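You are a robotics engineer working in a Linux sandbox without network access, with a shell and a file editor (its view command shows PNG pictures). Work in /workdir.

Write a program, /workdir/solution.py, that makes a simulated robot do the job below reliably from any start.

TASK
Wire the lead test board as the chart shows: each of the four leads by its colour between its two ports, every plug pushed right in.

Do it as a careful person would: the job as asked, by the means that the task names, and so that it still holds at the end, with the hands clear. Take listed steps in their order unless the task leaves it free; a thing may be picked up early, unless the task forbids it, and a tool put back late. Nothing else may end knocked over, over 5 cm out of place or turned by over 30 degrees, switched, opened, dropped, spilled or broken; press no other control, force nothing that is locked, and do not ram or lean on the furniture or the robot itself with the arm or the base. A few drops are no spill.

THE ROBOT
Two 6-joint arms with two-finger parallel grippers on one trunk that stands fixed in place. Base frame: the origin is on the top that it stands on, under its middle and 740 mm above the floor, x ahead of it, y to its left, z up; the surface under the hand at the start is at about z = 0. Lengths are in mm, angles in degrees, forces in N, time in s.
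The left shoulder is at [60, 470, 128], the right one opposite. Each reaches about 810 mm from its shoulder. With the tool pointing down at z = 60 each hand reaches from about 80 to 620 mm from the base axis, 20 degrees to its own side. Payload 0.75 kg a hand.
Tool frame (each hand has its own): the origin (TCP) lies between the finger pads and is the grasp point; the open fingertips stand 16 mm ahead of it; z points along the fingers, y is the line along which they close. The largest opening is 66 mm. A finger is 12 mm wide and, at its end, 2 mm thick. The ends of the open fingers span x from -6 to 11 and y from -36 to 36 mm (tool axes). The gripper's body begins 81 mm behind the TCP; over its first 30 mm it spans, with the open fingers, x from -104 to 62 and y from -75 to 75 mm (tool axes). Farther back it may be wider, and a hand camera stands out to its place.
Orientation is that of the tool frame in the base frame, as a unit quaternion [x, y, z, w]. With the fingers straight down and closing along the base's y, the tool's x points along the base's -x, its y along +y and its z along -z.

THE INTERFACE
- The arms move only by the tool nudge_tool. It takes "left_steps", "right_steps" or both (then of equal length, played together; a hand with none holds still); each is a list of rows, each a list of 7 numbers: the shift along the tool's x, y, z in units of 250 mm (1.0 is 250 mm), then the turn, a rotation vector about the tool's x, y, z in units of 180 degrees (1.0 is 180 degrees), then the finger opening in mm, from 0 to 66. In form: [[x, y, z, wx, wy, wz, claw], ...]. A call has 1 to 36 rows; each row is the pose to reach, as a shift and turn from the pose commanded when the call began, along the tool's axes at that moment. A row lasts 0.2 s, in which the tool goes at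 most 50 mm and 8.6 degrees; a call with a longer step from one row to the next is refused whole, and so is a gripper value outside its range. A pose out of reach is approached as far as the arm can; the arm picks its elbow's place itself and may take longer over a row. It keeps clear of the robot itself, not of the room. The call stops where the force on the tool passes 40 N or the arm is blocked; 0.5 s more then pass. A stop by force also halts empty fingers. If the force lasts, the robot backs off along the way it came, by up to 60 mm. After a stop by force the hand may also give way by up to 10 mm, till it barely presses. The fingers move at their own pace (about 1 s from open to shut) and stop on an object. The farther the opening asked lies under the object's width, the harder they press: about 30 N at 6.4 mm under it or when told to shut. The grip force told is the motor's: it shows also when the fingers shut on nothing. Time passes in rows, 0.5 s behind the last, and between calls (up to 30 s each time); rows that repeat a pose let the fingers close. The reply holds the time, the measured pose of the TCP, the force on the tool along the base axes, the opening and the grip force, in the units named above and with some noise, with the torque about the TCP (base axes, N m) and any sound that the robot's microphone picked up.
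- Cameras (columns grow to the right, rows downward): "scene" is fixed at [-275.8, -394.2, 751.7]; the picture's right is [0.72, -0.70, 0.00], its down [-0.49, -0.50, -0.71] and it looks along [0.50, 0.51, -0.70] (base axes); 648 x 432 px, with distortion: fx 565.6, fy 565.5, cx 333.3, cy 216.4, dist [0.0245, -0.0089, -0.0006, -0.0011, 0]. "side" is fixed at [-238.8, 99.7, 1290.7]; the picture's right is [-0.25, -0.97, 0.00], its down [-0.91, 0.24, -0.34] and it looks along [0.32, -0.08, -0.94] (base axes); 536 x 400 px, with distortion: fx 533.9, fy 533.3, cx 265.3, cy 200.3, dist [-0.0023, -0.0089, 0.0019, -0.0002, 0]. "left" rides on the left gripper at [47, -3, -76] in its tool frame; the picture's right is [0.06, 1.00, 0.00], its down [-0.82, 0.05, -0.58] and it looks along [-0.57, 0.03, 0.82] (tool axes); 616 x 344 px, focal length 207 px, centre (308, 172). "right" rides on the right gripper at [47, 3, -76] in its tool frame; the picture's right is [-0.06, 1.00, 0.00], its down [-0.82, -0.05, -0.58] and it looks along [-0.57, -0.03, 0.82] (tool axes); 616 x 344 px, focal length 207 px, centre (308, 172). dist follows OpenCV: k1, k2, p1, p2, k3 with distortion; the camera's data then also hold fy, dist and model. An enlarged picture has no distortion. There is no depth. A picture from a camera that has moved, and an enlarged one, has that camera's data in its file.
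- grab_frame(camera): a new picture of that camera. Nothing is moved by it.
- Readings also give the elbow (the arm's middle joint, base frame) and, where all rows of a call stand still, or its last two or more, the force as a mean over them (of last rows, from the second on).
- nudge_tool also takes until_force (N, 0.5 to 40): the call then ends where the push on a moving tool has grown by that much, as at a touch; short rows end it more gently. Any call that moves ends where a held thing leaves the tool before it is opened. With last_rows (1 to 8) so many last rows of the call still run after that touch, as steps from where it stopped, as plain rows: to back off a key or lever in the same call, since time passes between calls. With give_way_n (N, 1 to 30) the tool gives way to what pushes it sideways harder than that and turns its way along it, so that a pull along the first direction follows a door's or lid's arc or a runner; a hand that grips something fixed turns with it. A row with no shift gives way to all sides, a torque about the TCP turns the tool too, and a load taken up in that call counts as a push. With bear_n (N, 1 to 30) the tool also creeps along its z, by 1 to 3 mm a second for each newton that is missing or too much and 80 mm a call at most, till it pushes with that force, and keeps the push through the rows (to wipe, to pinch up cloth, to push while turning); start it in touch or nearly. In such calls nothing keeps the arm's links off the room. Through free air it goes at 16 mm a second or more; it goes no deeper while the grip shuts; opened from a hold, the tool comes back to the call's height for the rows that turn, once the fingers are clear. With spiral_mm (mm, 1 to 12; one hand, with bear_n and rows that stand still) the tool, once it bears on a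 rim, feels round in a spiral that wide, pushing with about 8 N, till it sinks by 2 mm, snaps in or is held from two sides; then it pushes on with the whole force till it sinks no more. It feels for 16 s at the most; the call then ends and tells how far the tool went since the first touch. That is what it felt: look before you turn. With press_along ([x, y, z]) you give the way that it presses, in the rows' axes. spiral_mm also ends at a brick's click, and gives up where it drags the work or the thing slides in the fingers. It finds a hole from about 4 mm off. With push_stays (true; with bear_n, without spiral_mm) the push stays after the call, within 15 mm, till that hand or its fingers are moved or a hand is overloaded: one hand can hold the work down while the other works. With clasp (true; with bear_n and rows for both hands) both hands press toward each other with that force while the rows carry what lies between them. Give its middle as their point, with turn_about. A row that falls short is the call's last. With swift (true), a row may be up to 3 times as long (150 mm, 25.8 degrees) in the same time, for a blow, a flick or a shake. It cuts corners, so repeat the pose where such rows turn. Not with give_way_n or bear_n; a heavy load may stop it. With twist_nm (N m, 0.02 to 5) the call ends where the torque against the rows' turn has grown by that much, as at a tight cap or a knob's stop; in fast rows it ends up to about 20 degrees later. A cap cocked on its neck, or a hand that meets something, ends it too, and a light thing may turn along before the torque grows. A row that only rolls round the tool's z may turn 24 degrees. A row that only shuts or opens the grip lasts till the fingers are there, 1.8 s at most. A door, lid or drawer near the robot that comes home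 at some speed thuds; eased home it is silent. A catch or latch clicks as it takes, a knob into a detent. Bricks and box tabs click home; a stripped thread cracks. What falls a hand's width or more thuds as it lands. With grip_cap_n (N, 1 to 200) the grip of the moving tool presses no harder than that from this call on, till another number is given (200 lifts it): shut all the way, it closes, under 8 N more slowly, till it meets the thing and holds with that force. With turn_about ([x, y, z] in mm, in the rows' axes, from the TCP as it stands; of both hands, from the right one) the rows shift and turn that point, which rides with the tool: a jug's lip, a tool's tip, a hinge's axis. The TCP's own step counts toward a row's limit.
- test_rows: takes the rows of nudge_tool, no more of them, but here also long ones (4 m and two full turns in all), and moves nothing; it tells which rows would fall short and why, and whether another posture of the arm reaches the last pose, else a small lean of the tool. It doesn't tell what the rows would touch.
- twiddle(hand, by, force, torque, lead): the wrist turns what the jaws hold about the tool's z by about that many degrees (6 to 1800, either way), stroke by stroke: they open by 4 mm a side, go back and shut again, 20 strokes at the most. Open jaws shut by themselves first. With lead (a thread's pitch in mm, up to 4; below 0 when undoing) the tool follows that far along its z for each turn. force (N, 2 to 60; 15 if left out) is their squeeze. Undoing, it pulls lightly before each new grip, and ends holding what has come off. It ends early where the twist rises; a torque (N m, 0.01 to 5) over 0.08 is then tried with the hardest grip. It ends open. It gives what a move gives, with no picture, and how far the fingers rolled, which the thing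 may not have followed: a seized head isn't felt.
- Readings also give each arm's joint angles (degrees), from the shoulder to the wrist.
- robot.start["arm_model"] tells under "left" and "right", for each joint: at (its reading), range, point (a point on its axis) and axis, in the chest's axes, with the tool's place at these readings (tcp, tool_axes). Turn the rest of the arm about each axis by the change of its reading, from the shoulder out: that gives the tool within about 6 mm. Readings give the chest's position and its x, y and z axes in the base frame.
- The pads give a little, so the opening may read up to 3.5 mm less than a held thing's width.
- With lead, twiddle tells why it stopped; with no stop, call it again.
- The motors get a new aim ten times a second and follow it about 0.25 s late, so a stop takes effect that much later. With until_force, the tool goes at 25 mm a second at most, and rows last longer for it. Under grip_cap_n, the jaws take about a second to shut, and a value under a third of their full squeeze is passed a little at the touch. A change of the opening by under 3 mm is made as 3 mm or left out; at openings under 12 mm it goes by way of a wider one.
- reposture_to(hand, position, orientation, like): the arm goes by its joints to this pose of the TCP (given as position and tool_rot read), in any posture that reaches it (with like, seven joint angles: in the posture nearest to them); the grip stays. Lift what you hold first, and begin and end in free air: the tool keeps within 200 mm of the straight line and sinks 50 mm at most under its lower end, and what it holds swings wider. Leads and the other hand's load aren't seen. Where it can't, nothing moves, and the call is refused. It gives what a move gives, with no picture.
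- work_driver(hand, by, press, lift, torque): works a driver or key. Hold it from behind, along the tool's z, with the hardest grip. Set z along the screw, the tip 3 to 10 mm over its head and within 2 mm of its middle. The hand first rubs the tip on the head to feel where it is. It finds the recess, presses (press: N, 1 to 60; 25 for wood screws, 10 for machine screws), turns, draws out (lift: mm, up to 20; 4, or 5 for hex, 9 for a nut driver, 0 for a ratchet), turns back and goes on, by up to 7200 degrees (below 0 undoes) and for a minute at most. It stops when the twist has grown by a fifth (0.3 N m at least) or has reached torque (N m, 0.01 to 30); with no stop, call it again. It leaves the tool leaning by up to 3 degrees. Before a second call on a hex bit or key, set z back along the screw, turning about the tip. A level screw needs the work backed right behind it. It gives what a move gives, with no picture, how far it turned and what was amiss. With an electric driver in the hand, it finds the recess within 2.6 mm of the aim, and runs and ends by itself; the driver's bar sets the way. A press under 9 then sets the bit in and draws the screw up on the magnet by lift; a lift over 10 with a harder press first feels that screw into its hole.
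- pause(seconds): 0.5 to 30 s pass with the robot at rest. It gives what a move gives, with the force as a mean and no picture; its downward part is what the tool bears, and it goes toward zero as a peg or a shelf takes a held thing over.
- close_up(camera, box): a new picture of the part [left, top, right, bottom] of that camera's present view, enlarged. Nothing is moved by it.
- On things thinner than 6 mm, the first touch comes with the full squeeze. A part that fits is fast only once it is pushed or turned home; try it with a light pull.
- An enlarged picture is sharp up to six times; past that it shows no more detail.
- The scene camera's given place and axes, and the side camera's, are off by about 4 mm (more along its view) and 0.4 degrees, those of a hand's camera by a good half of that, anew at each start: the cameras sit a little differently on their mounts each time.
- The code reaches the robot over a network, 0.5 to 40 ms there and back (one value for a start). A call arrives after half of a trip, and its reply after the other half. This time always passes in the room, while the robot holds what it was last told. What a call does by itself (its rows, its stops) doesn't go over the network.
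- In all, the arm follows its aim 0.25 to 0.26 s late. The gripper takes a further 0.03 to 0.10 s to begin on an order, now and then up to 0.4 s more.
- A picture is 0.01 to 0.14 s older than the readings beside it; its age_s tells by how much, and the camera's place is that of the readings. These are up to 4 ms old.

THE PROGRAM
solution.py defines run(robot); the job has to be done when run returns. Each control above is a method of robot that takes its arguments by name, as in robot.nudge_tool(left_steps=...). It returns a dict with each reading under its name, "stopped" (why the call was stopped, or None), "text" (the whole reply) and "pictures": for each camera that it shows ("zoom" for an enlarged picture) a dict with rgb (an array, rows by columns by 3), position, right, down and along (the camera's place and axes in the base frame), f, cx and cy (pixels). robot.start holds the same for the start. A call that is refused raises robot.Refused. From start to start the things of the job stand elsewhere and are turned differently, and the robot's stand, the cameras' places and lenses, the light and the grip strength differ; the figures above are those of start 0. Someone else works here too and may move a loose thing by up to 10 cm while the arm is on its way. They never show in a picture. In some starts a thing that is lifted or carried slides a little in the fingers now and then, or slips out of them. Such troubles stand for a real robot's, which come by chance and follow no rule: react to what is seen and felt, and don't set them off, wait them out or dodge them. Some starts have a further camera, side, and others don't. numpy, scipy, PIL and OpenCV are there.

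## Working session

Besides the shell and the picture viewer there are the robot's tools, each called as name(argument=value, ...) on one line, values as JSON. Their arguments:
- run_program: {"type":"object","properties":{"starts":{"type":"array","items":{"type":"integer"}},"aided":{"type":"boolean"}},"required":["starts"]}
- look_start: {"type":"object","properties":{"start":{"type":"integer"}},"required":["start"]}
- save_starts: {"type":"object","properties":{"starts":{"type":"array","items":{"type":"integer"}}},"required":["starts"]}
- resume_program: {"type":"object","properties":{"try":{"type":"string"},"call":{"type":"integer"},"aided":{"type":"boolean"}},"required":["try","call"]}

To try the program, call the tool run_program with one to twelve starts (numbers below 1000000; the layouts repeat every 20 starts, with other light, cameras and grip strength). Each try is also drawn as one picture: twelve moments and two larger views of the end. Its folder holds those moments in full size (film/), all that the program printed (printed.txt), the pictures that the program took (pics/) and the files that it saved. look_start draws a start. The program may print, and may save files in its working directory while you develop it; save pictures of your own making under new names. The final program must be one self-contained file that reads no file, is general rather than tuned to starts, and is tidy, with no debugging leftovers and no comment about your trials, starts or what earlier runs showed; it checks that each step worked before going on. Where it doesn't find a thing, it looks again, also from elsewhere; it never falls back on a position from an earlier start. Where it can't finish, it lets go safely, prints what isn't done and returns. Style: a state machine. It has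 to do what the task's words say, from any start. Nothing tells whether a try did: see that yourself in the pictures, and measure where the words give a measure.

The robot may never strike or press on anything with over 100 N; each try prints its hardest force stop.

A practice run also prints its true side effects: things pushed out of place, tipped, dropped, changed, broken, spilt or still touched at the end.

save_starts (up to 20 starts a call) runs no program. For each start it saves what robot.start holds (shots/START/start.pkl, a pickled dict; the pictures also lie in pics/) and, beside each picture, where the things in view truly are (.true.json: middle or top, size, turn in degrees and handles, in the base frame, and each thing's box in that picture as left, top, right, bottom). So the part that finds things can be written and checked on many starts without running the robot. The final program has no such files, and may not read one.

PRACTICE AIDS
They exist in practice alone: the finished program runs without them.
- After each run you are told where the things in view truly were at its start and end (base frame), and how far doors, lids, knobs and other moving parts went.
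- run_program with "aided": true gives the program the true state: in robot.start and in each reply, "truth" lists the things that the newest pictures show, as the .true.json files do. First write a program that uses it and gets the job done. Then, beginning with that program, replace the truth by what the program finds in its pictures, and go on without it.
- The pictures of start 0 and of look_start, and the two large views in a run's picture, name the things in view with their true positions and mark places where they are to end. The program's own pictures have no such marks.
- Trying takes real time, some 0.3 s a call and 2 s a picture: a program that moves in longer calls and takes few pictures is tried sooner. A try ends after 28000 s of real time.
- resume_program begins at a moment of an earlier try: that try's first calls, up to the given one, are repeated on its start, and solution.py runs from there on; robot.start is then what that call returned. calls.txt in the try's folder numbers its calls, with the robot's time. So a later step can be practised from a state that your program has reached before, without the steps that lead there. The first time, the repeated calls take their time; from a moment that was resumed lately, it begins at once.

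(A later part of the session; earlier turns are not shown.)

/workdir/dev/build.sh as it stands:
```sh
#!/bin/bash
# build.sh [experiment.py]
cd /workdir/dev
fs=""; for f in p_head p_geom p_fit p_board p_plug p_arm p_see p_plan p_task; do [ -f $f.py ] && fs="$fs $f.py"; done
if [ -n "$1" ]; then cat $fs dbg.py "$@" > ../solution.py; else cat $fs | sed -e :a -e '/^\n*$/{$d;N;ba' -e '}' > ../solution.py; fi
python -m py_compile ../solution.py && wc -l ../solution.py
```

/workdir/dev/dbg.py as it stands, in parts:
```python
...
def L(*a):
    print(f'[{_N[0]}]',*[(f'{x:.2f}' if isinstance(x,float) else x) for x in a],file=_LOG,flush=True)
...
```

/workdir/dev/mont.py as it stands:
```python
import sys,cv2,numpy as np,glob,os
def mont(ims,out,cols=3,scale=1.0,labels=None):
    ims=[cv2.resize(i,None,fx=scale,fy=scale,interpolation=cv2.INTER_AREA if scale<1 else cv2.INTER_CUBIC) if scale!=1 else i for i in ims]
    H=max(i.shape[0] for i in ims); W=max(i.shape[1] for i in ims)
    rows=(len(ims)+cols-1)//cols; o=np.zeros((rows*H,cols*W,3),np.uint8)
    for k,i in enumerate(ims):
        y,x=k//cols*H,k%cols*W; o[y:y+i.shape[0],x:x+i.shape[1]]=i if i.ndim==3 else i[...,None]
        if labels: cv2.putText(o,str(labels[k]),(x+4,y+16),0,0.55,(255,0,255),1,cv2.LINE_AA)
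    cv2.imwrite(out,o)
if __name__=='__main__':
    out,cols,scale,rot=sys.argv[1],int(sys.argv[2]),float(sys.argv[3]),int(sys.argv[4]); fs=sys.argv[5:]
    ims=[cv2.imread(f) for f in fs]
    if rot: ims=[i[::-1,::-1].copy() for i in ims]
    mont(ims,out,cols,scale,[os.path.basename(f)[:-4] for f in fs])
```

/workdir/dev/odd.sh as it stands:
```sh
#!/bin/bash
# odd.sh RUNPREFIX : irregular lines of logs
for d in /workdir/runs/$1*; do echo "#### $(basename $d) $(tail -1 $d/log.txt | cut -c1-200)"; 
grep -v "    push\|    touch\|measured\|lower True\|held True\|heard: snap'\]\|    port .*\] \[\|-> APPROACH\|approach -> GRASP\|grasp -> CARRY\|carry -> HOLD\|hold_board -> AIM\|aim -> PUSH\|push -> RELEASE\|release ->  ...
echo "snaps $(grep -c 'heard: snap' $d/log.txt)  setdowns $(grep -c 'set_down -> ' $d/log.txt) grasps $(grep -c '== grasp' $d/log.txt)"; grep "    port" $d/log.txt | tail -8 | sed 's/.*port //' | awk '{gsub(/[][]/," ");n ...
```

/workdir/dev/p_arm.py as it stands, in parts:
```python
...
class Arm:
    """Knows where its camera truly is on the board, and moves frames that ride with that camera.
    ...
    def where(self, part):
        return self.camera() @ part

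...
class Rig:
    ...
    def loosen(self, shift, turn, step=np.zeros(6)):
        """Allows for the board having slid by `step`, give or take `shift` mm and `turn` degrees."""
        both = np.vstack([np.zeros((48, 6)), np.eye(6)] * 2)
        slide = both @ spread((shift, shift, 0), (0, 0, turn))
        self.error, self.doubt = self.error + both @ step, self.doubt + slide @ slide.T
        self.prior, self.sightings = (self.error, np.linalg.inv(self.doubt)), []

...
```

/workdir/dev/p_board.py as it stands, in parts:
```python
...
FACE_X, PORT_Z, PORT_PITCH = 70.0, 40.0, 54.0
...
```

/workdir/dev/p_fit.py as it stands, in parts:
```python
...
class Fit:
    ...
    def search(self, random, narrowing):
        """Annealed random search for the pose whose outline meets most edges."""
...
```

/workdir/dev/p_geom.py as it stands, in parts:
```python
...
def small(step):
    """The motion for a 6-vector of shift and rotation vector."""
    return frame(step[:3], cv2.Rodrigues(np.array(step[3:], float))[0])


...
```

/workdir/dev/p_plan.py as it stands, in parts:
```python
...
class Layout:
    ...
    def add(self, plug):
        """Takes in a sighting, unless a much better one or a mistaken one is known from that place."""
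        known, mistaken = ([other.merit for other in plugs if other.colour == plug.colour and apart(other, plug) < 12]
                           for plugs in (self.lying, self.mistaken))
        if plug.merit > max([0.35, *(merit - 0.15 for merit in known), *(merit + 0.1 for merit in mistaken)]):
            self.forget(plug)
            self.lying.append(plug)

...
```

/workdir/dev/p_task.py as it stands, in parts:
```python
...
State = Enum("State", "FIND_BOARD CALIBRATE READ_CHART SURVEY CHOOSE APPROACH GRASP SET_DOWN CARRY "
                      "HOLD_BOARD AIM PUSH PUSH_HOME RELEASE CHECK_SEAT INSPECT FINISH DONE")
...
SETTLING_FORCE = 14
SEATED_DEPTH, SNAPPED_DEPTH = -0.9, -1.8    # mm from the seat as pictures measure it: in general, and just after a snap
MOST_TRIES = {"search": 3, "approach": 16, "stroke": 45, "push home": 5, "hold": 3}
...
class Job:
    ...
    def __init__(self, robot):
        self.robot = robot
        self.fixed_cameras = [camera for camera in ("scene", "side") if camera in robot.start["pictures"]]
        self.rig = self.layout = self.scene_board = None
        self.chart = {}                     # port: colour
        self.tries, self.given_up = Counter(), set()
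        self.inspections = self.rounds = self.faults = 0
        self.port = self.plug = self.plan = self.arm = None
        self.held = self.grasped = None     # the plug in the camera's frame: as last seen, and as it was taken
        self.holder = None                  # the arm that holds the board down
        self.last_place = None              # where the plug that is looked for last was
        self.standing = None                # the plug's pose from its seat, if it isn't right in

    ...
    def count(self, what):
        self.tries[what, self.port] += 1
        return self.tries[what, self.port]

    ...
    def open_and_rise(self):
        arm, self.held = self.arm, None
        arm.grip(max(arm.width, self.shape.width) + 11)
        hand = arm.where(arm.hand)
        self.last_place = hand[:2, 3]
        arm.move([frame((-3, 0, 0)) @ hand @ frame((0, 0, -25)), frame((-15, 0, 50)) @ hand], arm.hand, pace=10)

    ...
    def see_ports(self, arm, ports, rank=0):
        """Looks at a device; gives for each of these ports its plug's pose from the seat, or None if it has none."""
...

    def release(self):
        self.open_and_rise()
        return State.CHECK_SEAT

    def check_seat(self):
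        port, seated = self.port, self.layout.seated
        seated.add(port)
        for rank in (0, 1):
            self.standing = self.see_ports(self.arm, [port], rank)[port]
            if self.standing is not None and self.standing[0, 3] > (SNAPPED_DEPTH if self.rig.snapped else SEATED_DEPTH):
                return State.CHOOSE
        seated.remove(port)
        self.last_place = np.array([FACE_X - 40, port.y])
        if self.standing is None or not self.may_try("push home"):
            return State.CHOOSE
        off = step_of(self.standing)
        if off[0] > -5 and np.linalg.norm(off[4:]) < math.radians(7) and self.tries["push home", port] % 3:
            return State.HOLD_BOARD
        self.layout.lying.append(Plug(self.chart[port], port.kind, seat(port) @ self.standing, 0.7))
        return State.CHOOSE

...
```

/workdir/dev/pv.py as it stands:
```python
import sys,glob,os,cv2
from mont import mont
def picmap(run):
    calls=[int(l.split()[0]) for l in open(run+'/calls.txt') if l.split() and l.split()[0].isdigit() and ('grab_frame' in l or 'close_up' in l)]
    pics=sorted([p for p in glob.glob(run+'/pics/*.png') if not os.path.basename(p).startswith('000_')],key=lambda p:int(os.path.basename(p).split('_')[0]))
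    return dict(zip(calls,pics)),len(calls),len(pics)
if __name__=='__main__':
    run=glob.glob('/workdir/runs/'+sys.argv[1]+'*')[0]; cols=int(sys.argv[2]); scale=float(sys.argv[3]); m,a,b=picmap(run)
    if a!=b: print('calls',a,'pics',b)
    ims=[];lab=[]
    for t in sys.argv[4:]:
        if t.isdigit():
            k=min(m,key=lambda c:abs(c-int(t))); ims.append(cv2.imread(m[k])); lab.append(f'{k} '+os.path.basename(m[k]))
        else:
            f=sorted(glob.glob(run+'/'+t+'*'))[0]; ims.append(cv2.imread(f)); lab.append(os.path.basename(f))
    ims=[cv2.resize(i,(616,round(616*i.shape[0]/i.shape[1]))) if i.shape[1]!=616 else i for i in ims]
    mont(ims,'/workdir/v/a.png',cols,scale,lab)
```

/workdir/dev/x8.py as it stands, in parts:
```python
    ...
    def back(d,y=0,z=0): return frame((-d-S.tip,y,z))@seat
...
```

```bash
cd /workdir/dev; cat > depth.py <<'E'
import glob,re,sys,numpy as np,collections
S=collections.defaultdict(list); U=[]
for f in sorted(sum([glob.glob(f'/workdir/runs/{p}*/log.txt') for p in sys.argv[1:]],[])):
    snapped=set(); cur=None; n=0
    for l in open(f):
        m=re.search(r'-> (?:GRASP|APPROACH) ([A-Z ]+?) [a-z]',l)
        if m: cur=m[1]
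        m=re.search(r'port ([A-Z ]+?) \[ *(-?[\d.]+)',l)
        if m:
            (S[m[1]].append(float(m[2])) if m[1] in snapped else U.append((f.split('/')[-2][4:],m[1],float(m[2]))))
            if m[1] not in snapped: cur=m[1]
        if 'snap' in l: snapped.add(cur); n+=1
    if n!=8: print(f,n)
for k,v in S.items(): print(k,len(v),np.round([np.mean(v),np.std(v),min(v),max(v)],2))
print(U)
E
python depth.py 017 019 020 023; grep -h "heard" ../runs/0{17,19,20,23}*/log.txt | sed 's/.*heard/heard/' | sort | uniq -c
```

```text
/workdir/runs/019_start21/log.txt 0
/workdir/runs/019_start24/log.txt 0
/workdir/runs/020_start41/log.txt 0
/workdir/runs/020_start59/log.txt 0
SPEAKER AUX 68 [0.78 0.19 0.3  1.15]
PHONE DOCK AUDIO 69 [ 0.26  0.22 -0.48  0.74]
SPEAKER POWER 69 [ 0.53  0.24 -0.31  1.05]
POWER PACK OUT B 69 [ 0.19  0.27 -0.57  0.65]
PHONE DOCK POWER 69 [ 0.23  0.22 -0.39  0.74]
METER OUT 69 [ 0.05  0.24 -0.58  0.77]
METER IN 69 [ 0.19  0.23 -0.35  0.79]
POWER PACK OUT A 69 [ 0.13  0.23 -0.53  0.56]
[('start32', 'POWER PACK OUT A', -1.69), ('start32', 'POWER PACK OUT A', -2.21), ('start57', 'PHONE DOCK AUDIO', -5.38), ('start57', 'PHONE DOCK AUDIO', -4.58), ('start65', 'SPEAKER AUX', -3.08), ('start65', 'SPEAKER AUX', -3.36), ('start75', 'SPEAKER AUX', -0.8), ('start75', 'SPEAKER AUX', -0.97), ('start75', 'SPEAKER AUX', -1.06), ('start75', 'SPEAKER AUX', -1.0)]
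    272 heard: snap']
```

```bash
cd /workdir/dev; python - <<'E'
s=open('p_task.py').read()
def rep(a,b):
    global s
    assert s.count(a)==1,(s.count(a),a); s=s.replace(a,b)
rep('''SEATED_DEPTH, SNAPPED_DEPTH = -0.9, -1.8    # mm from''','''SEATED_DEPTH, SNAPPED_DEPTH = -0.7, -1.5    # mm from''')
rep('''        self.tries, self.given_up = Counter(), set()
''','''        self.tries, self.given_up = Counter(), set()
        self.latched = set()                # ports whose plug was heard to snap in
''')
old=s[s.index('    def release(self):'):s.index('        self.last_place = np.array([FACE_X - 40, port.y])')]
rep(old,'''    def release(self):
        if self.rig.snapped:
            self.latched.add(self.port)
        self.open_and_rise()
        return State.CHECK_SEAT

    def check_seat(self):
        """A plug is in if it looks flush and has snapped; without a snap, only after two pushes on its back."""
        port, seated, self.standing = self.port, self.layout.seated, None
        firm = port in self.latched or self.tries["push home", port] >= 2
        seated.add(port)
        for rank in (0, 1):
            pose = self.see_ports(self.arm, [port], rank)[port]
            if pose is not None:
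                if firm and pose[0, 3] > (SNAPPED_DEPTH if self.rig.snapped else SEATED_DEPTH):
                    return State.CHOOSE
                self.standing = pose
        seated.remove(port)
        self.latched.discard(port)
''')
open('p_task.py','w').write(s)
E
sed -n '/def check_seat/,/def inspect/p' p_task.py
```

```text
    def check_seat(self):
        """A plug is in if it looks flush and has snapped; without a snap, only after two pushes on its back."""
        port, seated, self.standing = self.port, self.layout.seated, None
        firm = port in self.latched or self.tries["push home", port] >= 2
        seated.add(port)
        for rank in (0, 1):
            pose = self.see_ports(self.arm, [port], rank)[port]
            if pose is not None:
                if firm and pose[0, 3] > (SNAPPED_DEPTH if self.rig.snapped else SEATED_DEPTH):
                    return State.CHOOSE
                self.standing = pose
        seated.remove(port)
        self.latched.discard(port)
        self.last_place = np.array([FACE_X - 40, port.y])
        if self.standing is None or not self.may_try("push home"):
            return State.CHOOSE
        off = step_of(self.standing)
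        if off[0] > -5 and np.linalg.norm(off[4:]) < math.radians(7) and self.tries["push home", port] % 3:
            return State.HOLD_BOARD
        self.layout.lying.append(Plug(self.chart[port], port.kind, seat(port) @ self.standing, 0.7))
        return State.CHOOSE

    # -- states: the end

    def inspect(self):
```

```bash
cd /workdir/dev; grep -h "port .* False" ../runs/0{17,19,20,23}*/log.txt | head; cat > drop.py <<'E'
LIMIT=1100
_send=Arm.send; _R=[]; _DROPS=[0]
def _send2(a,commands,opening=None,touching=False):
    j=_J[0]
    if not _R: _R.append(np.random.default_rng(int(abs(j.scene_board[0,3]*1000))))
    if j.held is not None and a is j.arm and a.width>6 and not touching and len(commands)>7 and a.opening==0 and _DROPS[0]<3 and _R[0].random()<0.3 and a.where(j.held)[2,3]>45:
        k=int(_R[0].integers(2,len(commands)-1)); _DROPS[0]+=1
        _send(a,commands[:k],opening); L('  INJECTED DROP',j.port.name,a.where(j.held)[:3,3])
        _send(a,[a.command]*3,a.width+10); _send(a,[a.command]*3,0)
        return _send(a,commands[k:],0)
    return _send(a,commands,opening,touching)
Arm.send=_send2
E
./build.sh trace.py drop.py
```

```text
1883 ../solution.py
```

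run_program(starts=[80,83,84,86,92,97])

```text
start 80: the program ran to its end; ended at 611 s after 465 calls; force stops 0; side effects: none; picture: runs/024_start80/film.png
truly, at the start (base frame, mm): red lead middle [155.0, -214.0, 10.0]; red wide plug middle [124.0, -73.0, 13.0], turned 4.0 degrees; red narrow plug middle [168.0, -69.0, 13.0], turned 4.0 degrees; yellow lead middle [129.0, 213.0, 10.0]; yellow wide plug middle [116.0, 68.0, 13.0], turned -176.0 degrees; yellow barrel plug middle [160.0, 71.0, 14.0], turned -176.0 degrees; blue lead middle [225.0, 218.0, 10.0]; blue wide plug middle [212.0, 74.0, 13.0], turned -176.0 degrees; blue narrow plug middle [256.0, 76.0, 13.0], turned -176.0 degrees; green lead middle [251.0, -208.0, 10.0]; green jack plug middle [220.0, -63.0, 14.0], turned 4.0 degrees; green jack plug middle [264.0, -61.0, 14.0], turned 4.0 degrees; lead test board middle [250.0, 6.0, 69.0], turned -86.0 degrees; wiring chart middle [544.0, 55.0, 133.0], turned -91.0 degrees
truly, at the end (base frame, mm): red lead middle [246.0, 160.0, 42.0]; red wide plug middle [298.0, 126.0, 40.0], turned -86.0 degrees; red narrow plug middle [289.0, 281.0, 40.0], turned -86.0 degrees; yellow lead middle [229.0, 125.0, 21.0]; yellow wide plug middle [292.0, 227.0, 40.0], turned -86.0 degrees; yellow barrel plug middle [309.0, -43.0, 40.0], turned -87.0 degrees; blue lead middle [264.0, -29.0, 21.0]; blue wide plug middle [301.0, 73.0, 40.0], turned -87.0 degrees; blue narrow plug middle [319.0, -208.0, 40.0], turned -88.0 degrees; green lead middle [254.0, -208.0, 23.0]; green jack plug middle [315.0, -97.0, 40.0], turned -86.0 degrees; green jack plug middle [325.0, -262.0, 40.0], turned -87.0 degrees; blue polishing cloth middle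 [308.0, 524.0, 18.0], its own corners [[249.0, 597.0, 9.0], [287.0, 515.0, 1.0], [296.0, 469.0, 4.0], [362.0, 604.0, 1.0]], 26% lying open; purple t-shirt middle [369.0, -567.0, 44.0], its own corners (two of the hem, then the upper outer ends) [[462.0, -559.0, 4.0], [358.0, -586.0, 2.0], [449.0, -439.0, 12.0], [437.0, -627.0, 1.0]], the middle of its top edge [258.0, -536.0, 4.0], 12% lying open; lead test board middle [251.0, 6.0, 69.0], turned -86.0 degrees
All eight plugs are in as the chart shows.

start 83: the program ran to its end; ended at 578 s after 425 calls; force stops 0; side effects: none; picture: runs/024_start83/film.png
truly, at the start (base frame, mm): red lead middle [255.0, -100.0, 10.0]; red wide plug middle [233.0, 44.0, 13.0], turned 0.0 degrees; red narrow plug middle [277.0, 44.0, 13.0], turned 0.0 degrees; yellow lead middle [254.0, 329.0, 10.0]; yellow wide plug middle [232.0, 185.0, 13.0], turned -180.0 degrees; yellow barrel plug middle [276.0, 184.0, 14.0], turned -180.0 degrees; blue lead middle [350.0, 328.0, 10.0]; blue wide plug middle [328.0, 185.0, 13.0], turned -180.0 degrees; blue narrow plug middle [372.0, 184.0, 13.0], turned -180.0 degrees; green lead middle [351.0, -99.0, 10.0]; green jack plug middle [328.0, 47.0, 14.0], turned 0.0 degrees; green jack plug middle [372.0, 47.0, 14.0], turned 0.0 degrees; lead test board middle [362.0, 114.0, 69.0], turned -90.0 degrees; wiring chart middle [642.0, 122.0, 133.0], turned -88.0 degrees
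truly, at the end (base frame, mm): red lead middle [355.0, 252.0, 23.0]; red wide plug middle [418.0, 232.0, 40.0], turned -90.0 degrees; red narrow plug middle [418.0, 387.0, 40.0], turned -91.0 degrees; yellow lead middle [358.0, 234.0, 24.0]; yellow wide plug middle [418.0, 332.0, 40.0], turned -89.0 degrees; yellow barrel plug middle [418.0, 62.0, 40.0], turned -90.0 degrees; blue lead middle [371.0, 85.0, 22.0]; blue wide plug middle [418.0, 178.0, 40.0], turned -90.0 degrees; blue narrow plug middle [419.0, -104.0, 40.0], turned -90.0 degrees; green lead middle [346.0, -117.0, 21.0]; green jack plug middle [422.0, 7.0, 40.0], turned -89.0 degrees; green jack plug middle [422.0, -157.0, 40.0], turned -90.0 degrees; blue polishing cloth middle [409.0, 624.0, 18.0], its own corners [[349.0, 697.0, 9.0], [387.0, 615.0, 1.0], [396.0, 569.0, 4.0], [462.0, 704.0, 1.0]], 26% lying open; purple t-shirt middle [468.0, -468.0, 44.0], its own corners (two of the hem, then the upper outer ends) [[562.0, -460.0, 4.0], [458.0, -487.0, 2.0], [549.0, -339.0, 12.0], [537.0, -527.0, 1.0]], the middle of its top edge [358.0, -436.0, 4.0], 12% lying open; lead test board middle [364.0, 114.0, 69.0], turned -90.0 degrees
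All eight plugs are in as the chart shows.

start 84: the program ran to its end; ended at 838 s after 645 calls; force stops 0; side effects: none; picture: runs/024_start84/film.png
truly, at the start (base frame, mm): red lead middle [252.0, -243.0, 10.0]; red wide plug middle [233.0, -100.0, 13.0], turned -1.0 degrees; red narrow plug middle [277.0, -100.0, 13.0], turned -1.0 degrees; yellow lead middle [262.0, 185.0, 10.0]; yellow wide plug middle [237.0, 41.0, 13.0], turned 179.0 degrees; yellow barrel plug middle [280.0, 40.0, 14.0], turned 179.0 degrees; blue lead middle [358.0, 182.0, 10.0]; blue wide plug middle [332.0, 39.0, 13.0], turned 179.0 degrees; blue narrow plug middle [376.0, 38.0, 13.0], turned 179.0 degrees; green lead middle [348.0, -245.0, 10.0]; green jack plug middle [329.0, -98.0, 14.0], turned -1.0 degrees; green jack plug middle [373.0, -99.0, 14.0], turned -1.0 degrees; lead test board middle [365.0, -32.0, 69.0], turned -91.0 degrees; wiring chart middle [645.0, -35.0, 133.0], turned -90.0 degrees
truly, at the end (base frame, mm): red lead middle [327.0, 117.0, 24.0]; red wide plug middle [423.0, 84.0, 40.0], turned -92.0 degrees; red narrow plug middle [427.0, 238.0, 40.0], turned -90.0 degrees; yellow lead middle [369.0, 85.0, 22.0]; yellow wide plug middle [425.0, 185.0, 40.0], turned -91.0 degrees; yellow barrel plug middle [419.0, -86.0, 40.0], turned -91.0 degrees; blue lead middle [315.0, -90.0, 24.0]; blue wide plug middle [421.0, 30.0, 39.0], turned -90.0 degrees; blue narrow plug middle [416.0, -251.0, 41.0], turned -93.0 degrees; green lead middle [291.0, -197.0, 20.0]; green jack plug middle [421.0, -140.0, 40.0], turned -91.0 degrees; green jack plug middle [418.0, -305.0, 40.0], turned -92.0 degrees; blue polishing cloth middle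 [409.0, 474.0, 18.0], its own corners [[349.0, 547.0, 9.0], [387.0, 465.0, 1.0], [396.0, 419.0, 4.0], [462.0, 554.0, 1.0]], 26% lying open; purple t-shirt middle [468.0, -618.0, 44.0], its own corners (two of the hem, then the upper outer ends) [[562.0, -610.0, 4.0], [458.0, -637.0, 2.0], [549.0, -489.0, 12.0], [537.0, -677.0, 1.0]], the middle of its top edge [358.0, -586.0, 4.0], 12% lying open; lead test board middle [366.0, -32.0, 69.0], turned -91.0 degrees
All eight plugs are in as the chart shows.

start 86: the program ran to its end; ended at 617 s after 468 calls; force stops 0; side effects: none; picture: runs/024_start86/film.png
truly, at the start (base frame, mm): red lead middle [231.0, -266.0, 10.0]; red wide plug middle [212.0, -122.0, 13.0], turned -1.0 degrees; red narrow plug middle [256.0, -122.0, 13.0], turned -1.0 degrees; yellow lead middle [241.0, 163.0, 10.0]; yellow wide plug middle [215.0, 19.0, 13.0], turned 179.0 degrees; yellow barrel plug middle [259.0, 18.0, 14.0], turned 179.0 degrees; blue lead middle [337.0, 160.0, 10.0]; blue wide plug middle [311.0, 17.0, 13.0], turned 179.0 degrees; blue narrow plug middle [355.0, 15.0, 13.0], turned 179.0 degrees; green lead middle [327.0, -268.0, 10.0]; green jack plug middle [308.0, -121.0, 14.0], turned -1.0 degrees; green jack plug middle [352.0, -122.0, 14.0], turned -1.0 degrees; lead test board middle [344.0, -54.0, 69.0], turned -91.0 degrees; wiring chart middle [637.0, -33.0, 133.0], turned -87.0 degrees; purple t-shirt middle [469.0, -617.0, 44.0], its own corners (two of the hem, then the upper outer ends) [[562.0, -609.0, 4.0], [458.0, -636.0, 2.0], [549.0, -489.0, 12.0], [537.0, -677.0, 1.0]], the middle of its top edge [358.0, -586.0, 4.0], 12% lying open
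truly, at the end (base frame, mm): red lead middle [322.0, 88.0, 21.0]; red wide plug middle [402.0, 62.0, 41.0], turned -91.0 degrees; red narrow plug middle [406.0, 217.0, 40.0], turned -91.0 degrees; yellow lead middle [340.0, 65.0, 23.0]; yellow wide plug middle [404.0, 162.0, 40.0], turned -91.0 degrees; yellow barrel plug middle [398.0, -108.0, 40.0], turned -92.0 degrees; blue lead middle [356.0, -93.0, 20.0]; blue wide plug middle [401.0, 8.0, 40.0], turned -91.0 degrees; blue narrow plug middle [395.0, -273.0, 40.0], turned -92.0 degrees; green lead middle [320.0, -284.0, 22.0]; green jack plug middle [400.0, -163.0, 40.0], turned -91.0 degrees; green jack plug middle [396.0, -327.0, 40.0], turned -92.0 degrees; blue polishing cloth middle [408.0, 474.0, 18.0], its own corners [[349.0, 547.0, 9.0], [387.0, 465.0, 1.0], [396.0, 419.0, 4.0], [462.0, 554.0, 1.0]], 26% lying open; purple t-shirt middle [469.0, -617.0, 44.0], its own corners (two of the hem, then the upper outer ends) [[562.0, -609.0, 4.0], [458.0, -636.0, 2.0], [549.0, -489.0, 12.0], [537.0, -677.0, 1.0]], the middle of its top edge [358.0, -586.0, 4.0], 12% lying open; lead test board middle [345.0, -54.0, 69.0], turned -91.0 degrees
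All eight plugs are in as the chart shows.

start 92: the program ran to its end; ended at 593 s after 443 calls; force stops 0; side effects: none; picture: runs/024_start92/film.png
truly, at the start (base frame, mm): red lead middle [232.0, -114.0, 10.0]; red wide plug middle [210.0, 29.0, 13.0], turned 0.0 degrees; red narrow plug middle [254.0, 30.0, 13.0], turned 0.0 degrees; yellow lead middle [232.0, 314.0, 10.0]; yellow wide plug middle [210.0, 170.0, 13.0], turned -180.0 degrees; yellow barrel plug middle [254.0, 170.0, 14.0], turned -180.0 degrees; blue lead middle [328.0, 313.0, 10.0]; blue wide plug middle [306.0, 170.0, 13.0], turned -180.0 degrees; blue narrow plug middle [350.0, 169.0, 13.0], turned 180.0 degrees; green lead middle [328.0, -114.0, 10.0]; green jack plug middle [306.0, 32.0, 14.0], turned 0.0 degrees; green jack plug middle [350.0, 32.0, 14.0], turned 0.0 degrees; lead test board middle [340.0, 99.0, 69.0], turned -90.0 degrees; wiring chart middle [643.0, 148.0, 133.0], turned -91.0 degrees; blue polishing cloth middle [409.0, 624.0, 18.0], its own corners [[349.0, 697.0, 9.0], [387.0, 615.0, 1.0], [396.0, 569.0, 4.0], [462.0, 704.0, 1.0]], 26% lying open
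truly, at the end (base frame, mm): red lead middle [329.0, 234.0, 24.0]; red wide plug middle [395.0, 216.0, 41.0], turned -90.0 degrees; red narrow plug middle [396.0, 371.0, 40.0], turned -90.0 degrees; yellow lead middle [322.0, 218.0, 29.0]; yellow wide plug middle [395.0, 317.0, 40.0], turned -90.0 degrees; yellow barrel plug middle [396.0, 47.0, 40.0], turned -90.0 degrees; blue lead middle [345.0, 62.0, 20.0]; blue wide plug middle [395.0, 163.0, 40.0], turned -91.0 degrees; blue narrow plug middle [396.0, -119.0, 40.0], turned -90.0 degrees; green lead middle [320.0, -129.0, 22.0]; green jack plug middle [399.0, -8.0, 40.0], turned -90.0 degrees; green jack plug middle [399.0, -172.0, 40.0], turned -90.0 degrees; blue polishing cloth middle [409.0, 624.0, 18.0], its own corners [[349.0, 697.0, 9.0], [387.0, 615.0, 1.0], [396.0, 569.0, 4.0], [462.0, 704.0, 1.0]], 26% lying open; purple t-shirt middle [468.0, -468.0, 44.0], its own corners (two of the hem, then the upper outer ends) [[562.0, -460.0, 4.0], [458.0, -487.0, 2.0], [549.0, -339.0, 12.0], [537.0, -527.0, 1.0]], the middle of its top edge [358.0, -436.0, 4.0], 12% lying open; lead test board middle [341.0, 99.0, 69.0], turned -90.0 degrees
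All eight plugs are in as the chart shows.

start 97: the program ran to its end; ended at 514 s after 390 calls; force stops 0; side effects: none; picture: runs/024_start97/film.png
truly, at the start (base frame, mm): red lead middle [254.0, -158.0, 10.0]; red wide plug middle [230.0, -15.0, 13.0], turned 1.0 degrees; red narrow plug middle [274.0, -14.0, 13.0], turned 1.0 degrees; yellow lead middle [248.0, 270.0, 10.0]; yellow wide plug middle [228.0, 126.0, 13.0], turned -179.0 degrees; yellow barrel plug middle [272.0, 126.0, 14.0], turned -179.0 degrees; blue lead middle [344.0, 270.0, 10.0]; blue wide plug middle [324.0, 127.0, 13.0], turned -179.0 degrees; blue narrow plug middle [368.0, 127.0, 13.0], turned -179.0 degrees; green lead middle [350.0, -157.0, 10.0]; green jack plug middle [326.0, -11.0, 14.0], turned 1.0 degrees; green jack plug middle [370.0, -10.0, 14.0], turned 1.0 degrees; lead test board middle [359.0, 57.0, 69.0], turned -89.0 degrees; wiring chart middle [644.0, 78.0, 133.0], turned -92.0 degrees; blue polishing cloth middle [408.0, 574.0, 18.0], its own corners [[349.0, 647.0, 9.0], [387.0, 565.0, 1.0], [396.0, 519.0, 4.0], [462.0, 654.0, 1.0]], 26% lying open
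truly, at the end (base frame, mm): red lead middle [351.0, 192.0, 26.0]; red wide plug middle [413.0, 175.0, 40.0], turned -89.0 degrees; red narrow plug middle [412.0, 329.0, 40.0], turned -89.0 degrees; yellow lead middle [350.0, 181.0, 21.0]; yellow wide plug middle [412.0, 275.0, 40.0], turned -89.0 degrees; yellow barrel plug middle [415.0, 5.0, 40.0], turned -90.0 degrees; blue lead middle [367.0, 20.0, 22.0]; blue wide plug middle [413.0, 121.0, 40.0], turned -90.0 degrees; blue narrow plug middle [418.0, -160.0, 40.0], turned -90.0 degrees; green lead middle [332.0, -167.0, 20.0]; green jack plug middle [419.0, -50.0, 40.0], turned -89.0 degrees; green jack plug middle [422.0, -214.0, 40.0], turned -90.0 degrees; blue polishing cloth middle [408.0, 574.0, 18.0], its own corners [[349.0, 647.0, 9.0], [387.0, 565.0, 1.0], [396.0, 519.0, 4.0], [462.0, 654.0, 1.0]], 26% lying open; purple t-shirt middle [468.0, -517.0, 44.0], its own corners (two of the hem, then the upper outer ends) [[562.0, -509.0, 4.0], [458.0, -536.0, 2.0], [549.0, -389.0, 12.0], [537.0, -577.0, 1.0]], the middle of its top edge [358.0, -486.0, 4.0], 12% lying open; lead test board middle [360.0, 57.0, 69.0], turned -89.0 degrees
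All eight plugs are in as the chart shows.
```

```bash
cd /workdir/dev; ./odd.sh 024 120 | grep -v "survey -> CHOOSE\|board .* None" | cut -c1-130
```

```text
#### 024_start80 [465] cpu 28.52 {'approach SPEAKER POWER': 4, 'search SPEAKER POWER': 2, 'stroke SPEAKER POWER': 7}
[132]   INJECTED DROP SPEAKER POWER [  20.33 -216.16   86.42]
[133]   robot:  ['heard: thud']
[137] == carry -> SET_DOWN  t=191.0
[139] == choose -> SURVEY SPEAKER POWER t=195.1
[152]   INJECTED DROP SPEAKER POWER [  17.32 -223.51   85.8 ]
[157] == carry -> SET_DOWN  t=217.7
[159] == choose -> SURVEY SPEAKER POWER t=221.8
[237] == approach -> CHOOSE  t=314.4
[238]     move short left [ 1.17 -0.64 15.13]
[417] == approach -> CHOOSE  t=554.0
snaps 8  setdowns 5 grasps 13
0.1/1/-0 0.2/0/0 0.2/2/-0 0.0/2/1 0.1/1/-0 0.1/1/-0 0.1/0/-2 0.7/0/-0 
#### 024_start83 [425] cpu 24.11 {'set down SPEAKER POWER': 2}
[128]     lower False [1.35 1.86 3.82]
[181] == approach -> CHOOSE  t=250.1
[299] == approach -> CHOOSE  t=405.5
[299] == choose -> SURVEY POWER PACK OUT A t=405.5
[314]   INJECTED DROP METER IN [-27.14 135.58  85.75]
[319] == carry -> SET_DOWN  t=437.2
[321] == choose -> SURVEY METER IN t=441.3
[371] == approach -> CHOOSE  t=501.6
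snaps 8  setdowns 3 grasps 11
0.0/-0/-1 0.1/1/0 0.2/3/1 0.3/1/0 0.2/1/0 0.5/0/1 0.5/0/-0 0.8/0/-1 
#### 024_start84 [645] cpu 39.56 {'approach PHONE DOCK AUDIO': 4, 'search PHONE DOCK AUDIO': 3, 'approach SPEAKER POWER': 9, 'deto
[73]   INJECTED DROP PHONE DOCK AUDIO [  4.33 -99.19  84.99]
[78] == carry -> SET_DOWN  t=106.3
[80] == choose -> SURVEY PHONE DOCK AUDIO t=110.4
[93]   INJECTED DROP PHONE DOCK AUDIO [  5.01 -87.61  85.51]
[98] == carry -> SET_DOWN  t=132.3
[100] == choose -> SURVEY PHONE DOCK AUDIO t=136.4
[113]   INJECTED DROP PHONE DOCK AUDIO [  6.72 -74.32  85.48]
[118] == carry -> SET_DOWN  t=158.7
[120] == choose -> SURVEY PHONE DOCK AUDIO t=162.7
[218] == approach -> CHOOSE  t=288.5
[218] == choose -> SURVEY SPEAKER POWER t=288.5
[236] == approach -> CHOOSE  t=313.6
[258] == approach -> CHOOSE  t=344.7
[398]   robot:  ['heard: pop']
[465] == approach -> CHOOSE  t=631.2
[530]     port SPEAKER POWER False 0.00
[530] == inspect -> CHECK_SEAT  t=705.0
[533]     port SPEAKER POWER False 0.00
[536]     port SPEAKER POWER False 0.00
[536] == choose -> SURVEY SPEAKER POWER t=708.1
[550] == approach -> CHOOSE  t=720.4
[628] == inspect -> CHECK_SEAT  t=823.7
snaps 9  setdowns 9 grasps 18
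0.1/0/1 0.0/1/0 -0.0/2/-0 -0.2/0/1 0.1/1/-0 -0.3/0/-0 1.0/0/-0 0.6/2/-2 
#### 024_start86 [468] cpu 24.98 {'approach POWER PACK OUT B': 4}
[157] == approach -> CHOOSE  t=209.8
[168]   INJECTED DROP POWER PACK OUT B [-23.64  53.49  84.64]
[173] == carry -> SET_DOWN  t=230.2
[175] == choose -> SURVEY POWER PACK OUT B t=234.6
[186]     lower False [ 1.32 -2.17  3.06]
[282]   INJECTED DROP METER OUT [ 15.85 220.25  70.41]
[287] == carry -> SET_DOWN  t=376.8
[289] == choose -> SURVEY METER OUT t=380.8
[341]   INJECTED DROP POWER PACK OUT A [-97.02  89.8   86.81]
[346] == choose -> SURVEY POWER PACK OUT A t=459.6
snaps 8  setdowns 6 grasps 14
-0.0/1/-0 0.1/0/-0 0.1/2/-0 0.0/3/0 0.4/1/0 0.1/1/-0 1.3/0/-0 0.7/0/-1 
#### 024_start92 [443] cpu 21.88 {'approach SPEAKER POWER': 4, 'search SPEAKER POWER': 2}
[131]   INJECTED DROP SPEAKER POWER [ -20.1  -143.49   86.52]
[136] == carry -> SET_DOWN  t=187.0
[138] == choose -> SURVEY SPEAKER POWER t=191.1
[152]   INJECTED DROP SPEAKER POWER [  -0.05 -185.14   87.14]
[157] == carry -> SET_DOWN  t=215.7
[159] == choose -> SURVEY SPEAKER POWER t=219.5
[204] == approach -> CHOOSE  t=277.7
[251]   INJECTED DROP PHONE DOCK POWER [-11.92 -27.83  86.09]
[256] == carry -> SET_DOWN  t=344.5
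[258] == choose -> SURVEY PHONE DOCK POWER t=348.5
[375] == approach -> CHOOSE  t=502.6
snaps 8  setdowns 4 grasps 12
0.2/2/-0 0.6/0/-0 0.2/2/-1 0.4/4/0 -0.1/1/-0 0.2/1/-0 0.5/1/-1 0.4/0/-0 
#### 024_start97 [390] cpu 19.68 {}
[166] == approach -> CHOOSE  t=218.6
[337] == approach -> CHOOSE  t=440.8
snaps 8  setdowns 2 grasps 10
-0.1/1/-0 -0.1/0/0 0.2/3/0 -0.3/2/-1 0.4/1/-0 0.5/0/0 0.6/0/-0 0.8/1/-0 
```

```bash
cd /workdir/dev; sed -n '/^\[19[0-9]\]/,/^\[41[0-9]\]/p' ../runs/024_start84/log.txt | grep -v "    push\|    touch\|lower True\|survey ->\|-> RELEASE\|-> CHECK\|-> AIM\|-> PUSH\|board .* None\|-> HOLD" | cut -c1-175 | head -70
```

```text
[194]     held True [-0.79  0.18 -1.72] [-0.32  0.59  0.12] 0.81 0.82 0.96
[205]   robot:  ['heard: snap']
[214]     port POWER PACK OUT B [ 0.68  0.15 -0.04] [0.09 4.11 0.1 ] 0.86
[214] == check_seat -> CHOOSE  t=282.6
[214] == choose -> APPROACH SPEAKER POWER blue narrow (-60,0,13) -90 m0.70 right direct=True [-60.   4.  27.] z[ 0.   -0.34 -0.94] t=282.6
[218] == approach -> CHOOSE  t=288.5
[218] == choose -> SURVEY SPEAKER POWER t=288.5
[230] == choose -> APPROACH SPEAKER POWER blue narrow (-76,28,13) -74 p-0 r10 m0.67 right direct=True [-79.  31.  28.] z[ 0.2  -0.29 -0.93] t=306.2
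[236]     measured blue narrow (-79,29,17) -73 p-10 r-90 m0.88
[236] == approach -> CHOOSE  t=313.6
[236] == choose -> APPROACH SPEAKER POWER blue narrow (-79,29,17) -73 p-10 r-90 m0.88 left direct=False [-79.  30.  32.] z[ 0.05 -0.17 -0.98] t=313.6
[242]     measured blue narrow (-78,29,18) -74 p-9 r90 m0.94
[242] == approach -> GRASP SPEAKER POWER blue narrow (-78,29,18) -74 p-9 r90 m0.94 left direct=False [-79.  31.  33.] z[ 0.05 -0.18 -0.98] t=322.7
[246] == grasp -> SET_DOWN w 8.8 grip 33.1 t=329.7
[247]     held True [-0.1  -0.01 -1.06] [89.52 -0.46  0.01] 0.82 0.82 0.52
[253] == set_down -> CHOOSE blue narrow (-100,0,18) -75 p0 r45 m0.70 t=341.2
[253] == choose -> APPROACH SPEAKER POWER blue narrow (-100,0,18) -75 p0 r45 m0.70 left direct=False [-96.   5.  31.] z[-0.27 -0.43 -0.86] t=341.2
[258]     measured blue narrow (-97,2,13) -88 m0.90
[258] == approach -> CHOOSE  t=344.7
[258] == choose -> APPROACH SPEAKER POWER blue narrow (-97,2,13) -88 m0.90 right direct=True [-97.   6.  27.] z[ 0.01 -0.34 -0.94] t=344.7
[264]     measured blue narrow (-97,2,13) -88 m0.95
[264] == approach -> GRASP SPEAKER POWER blue narrow (-97,2,13) -88 m0.95 right direct=True [-97.   6.  27.] z[ 0.01 -0.34 -0.94] t=353.7
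[268] == grasp -> CARRY w 12.9 grip 32.7 t=360.7
[277]     held True [ 0.27 -0.22 -1.01] [ 0.26  2.01 -0.43] 0.76 0.79 1.64
[284]   robot:  ['heard: snap']
[293]     port SPEAKER POWER [0.69 0.25 0.02] [ 0.09  1.61 -2.13] 0.94
[293] == check_seat -> CHOOSE  t=395.2
[293] == choose -> APPROACH PHONE DOCK POWER yellow barrel (-87,70,14) -90 m0.94 left direct=False [-87.  74.  27.] z[-0.   -0.34 -0.94] t=395.2
[299]     measured yellow barrel (-86,70,14) -89 m0.92
[299] == approach -> GRASP PHONE DOCK POWER yellow barrel (-86,70,14) -89 m0.92 left direct=False [-87.  74.  27.] z[ 0.01 -0.34 -0.94] t=402.1
[303] == grasp -> SET_DOWN w 10.5 grip 32.8 t=409.0
[304]     held True [ 0.8   0.1  -0.68] [-0.   -0.31  0.07] 0.73 0.74 0.44
[310] == set_down -> CHOOSE yellow barrel (-40,-25,14) -90 m0.70 t=418.2
[310] == choose -> APPROACH PHONE DOCK POWER yellow barrel (-40,-25,14) -90 m0.70 right direct=True [-40. -21.  27.] z[ 0.   -0.34 -0.94] t=418.2
[316]     measured yellow barrel (-41,-24,14) -89 m0.90
[316] == approach -> GRASP PHONE DOCK POWER yellow barrel (-41,-24,14) -89 m0.90 right direct=True [-41. -21.  27.] z[ 0.01 -0.34 -0.94] t=426.3
[320] == grasp -> CARRY w 10.5 grip 33.2 t=433.3
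[329]     held True [ 2.33 -0.32 -1.73] [ 0.    3.42 -0.41] 0.71 0.75 2.92
[337]   robot:  ['heard: snap']
[346]     port PHONE DOCK POWER [ 0.27  0.15 -0.02] [-0.    2.53  0.07] 0.86
[346] == check_seat -> CHOOSE  t=467.4
[346] == choose -> APPROACH METER OUT yellow wide (-130,71,13) -90 m1.01 left direct=True [-130.   75.   27.] z[ 0.   -0.34 -0.94] t=467.4
[352]     measured yellow wide (-134,68,13) -80 m0.90
[352] == approach -> GRASP METER OUT yellow wide (-134,68,13) -80 m0.90 left direct=True [-134.   72.   27.] z[ 0.06 -0.34 -0.94] t=474.9
[356] == grasp -> CARRY w 15.6 grip 33.2 t=482.5
[365]     held True [-0.11  0.01 -1.13] [-0.21  0.14 -0.44] 0.86 0.87 0.40
[374]   robot:  ['heard: snap']
[383]     port METER OUT [ 0.27  0.06 -0.02] [ 0.25  2.26 -0.4 ] 0.91
[383] == check_seat -> CHOOSE  t=519.5
[383] == choose -> APPROACH POWER PACK OUT A red wide (-131,-71,13) 90 m1.03 right direct=False [-131.  -73.   27.] z[-0.    0.24 -0.97] t=519.5
[389]     measured red wide (-128,-70,13) 87 m0.80
[389] == approach -> GRASP POWER PACK OUT A red wide (-128,-70,13) 87 m0.80 right direct=False [-128.  -72.   27.] z[ 0.01  0.24 -0.97] t=526.6
[395] == grasp -> SET_DOWN w 16.3 grip 31.8 t=536.1
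[396]     held True [-0.61 -0.45  0.91] [ 0.02 -7.06 -0.5 ] 0.78 0.79 1.05
[398]   robot:  ['heard: pop']
[402] == set_down -> CHOOSE red wide (-100,50,13) 75 m0.70 t=545.3
[402] == choose -> APPROACH METER IN red narrow (-86,-69,13) 90 m1.00 right direct=False [-86. -70.  27.] z[-0.    0.34 -0.94] t=545.3
[407]     measured red narrow (-85,-65,13) 105 m0.82
[407] == approach -> GRASP METER IN red narrow (-85,-65,13) 105 m0.82 right direct=False [-84. -69.  27.] z[-0.09  0.33 -0.94] t=548.9
```

```bash
cd /workdir/dev; python pv.py 024_start84 3 0.8 386 389 396 399 404 407
```

```text
(no output)
```

View /workdir/v/a.png

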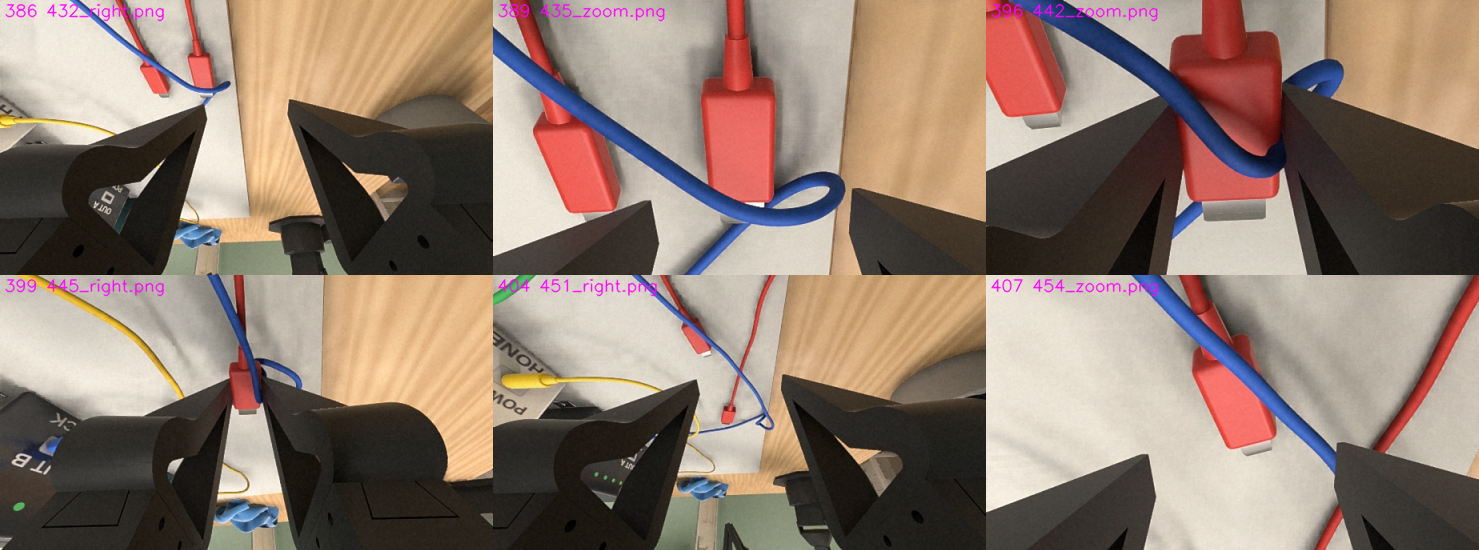

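```bash
cd /workdir/dev; cat > shove.py <<'E'
LIMIT=900
_R=[]; _SH=Counter()
def _shove(name):
    f=getattr(Job,name)
    def g(j):
        if not _R: _R.append(np.random.default_rng(int(abs(j.scene_board[0,3]*1000))))
        if _SH[name]<1 and sum(_SH.values())<2 and _R[0].random()<0.35:
            _SH[name]+=1; a=_R[0].uniform(0,2*np.pi); d=_R[0].uniform(35,95); st=np.r_[d*np.cos(a),d*np.sin(a),0,0,0,_R[0].normal(0,.05)]
            L('  INJECTED SHOVE of belief before',name,st); j.rig.loosen(0,0,st); j.scene_board=j.scene_board@small(st)
        return f(j)
    setattr(Job,name,g)
_shove('approach'); _shove('carry')
E
./build.sh trace.py shove.py
```

```text
1883 ../solution.py
```

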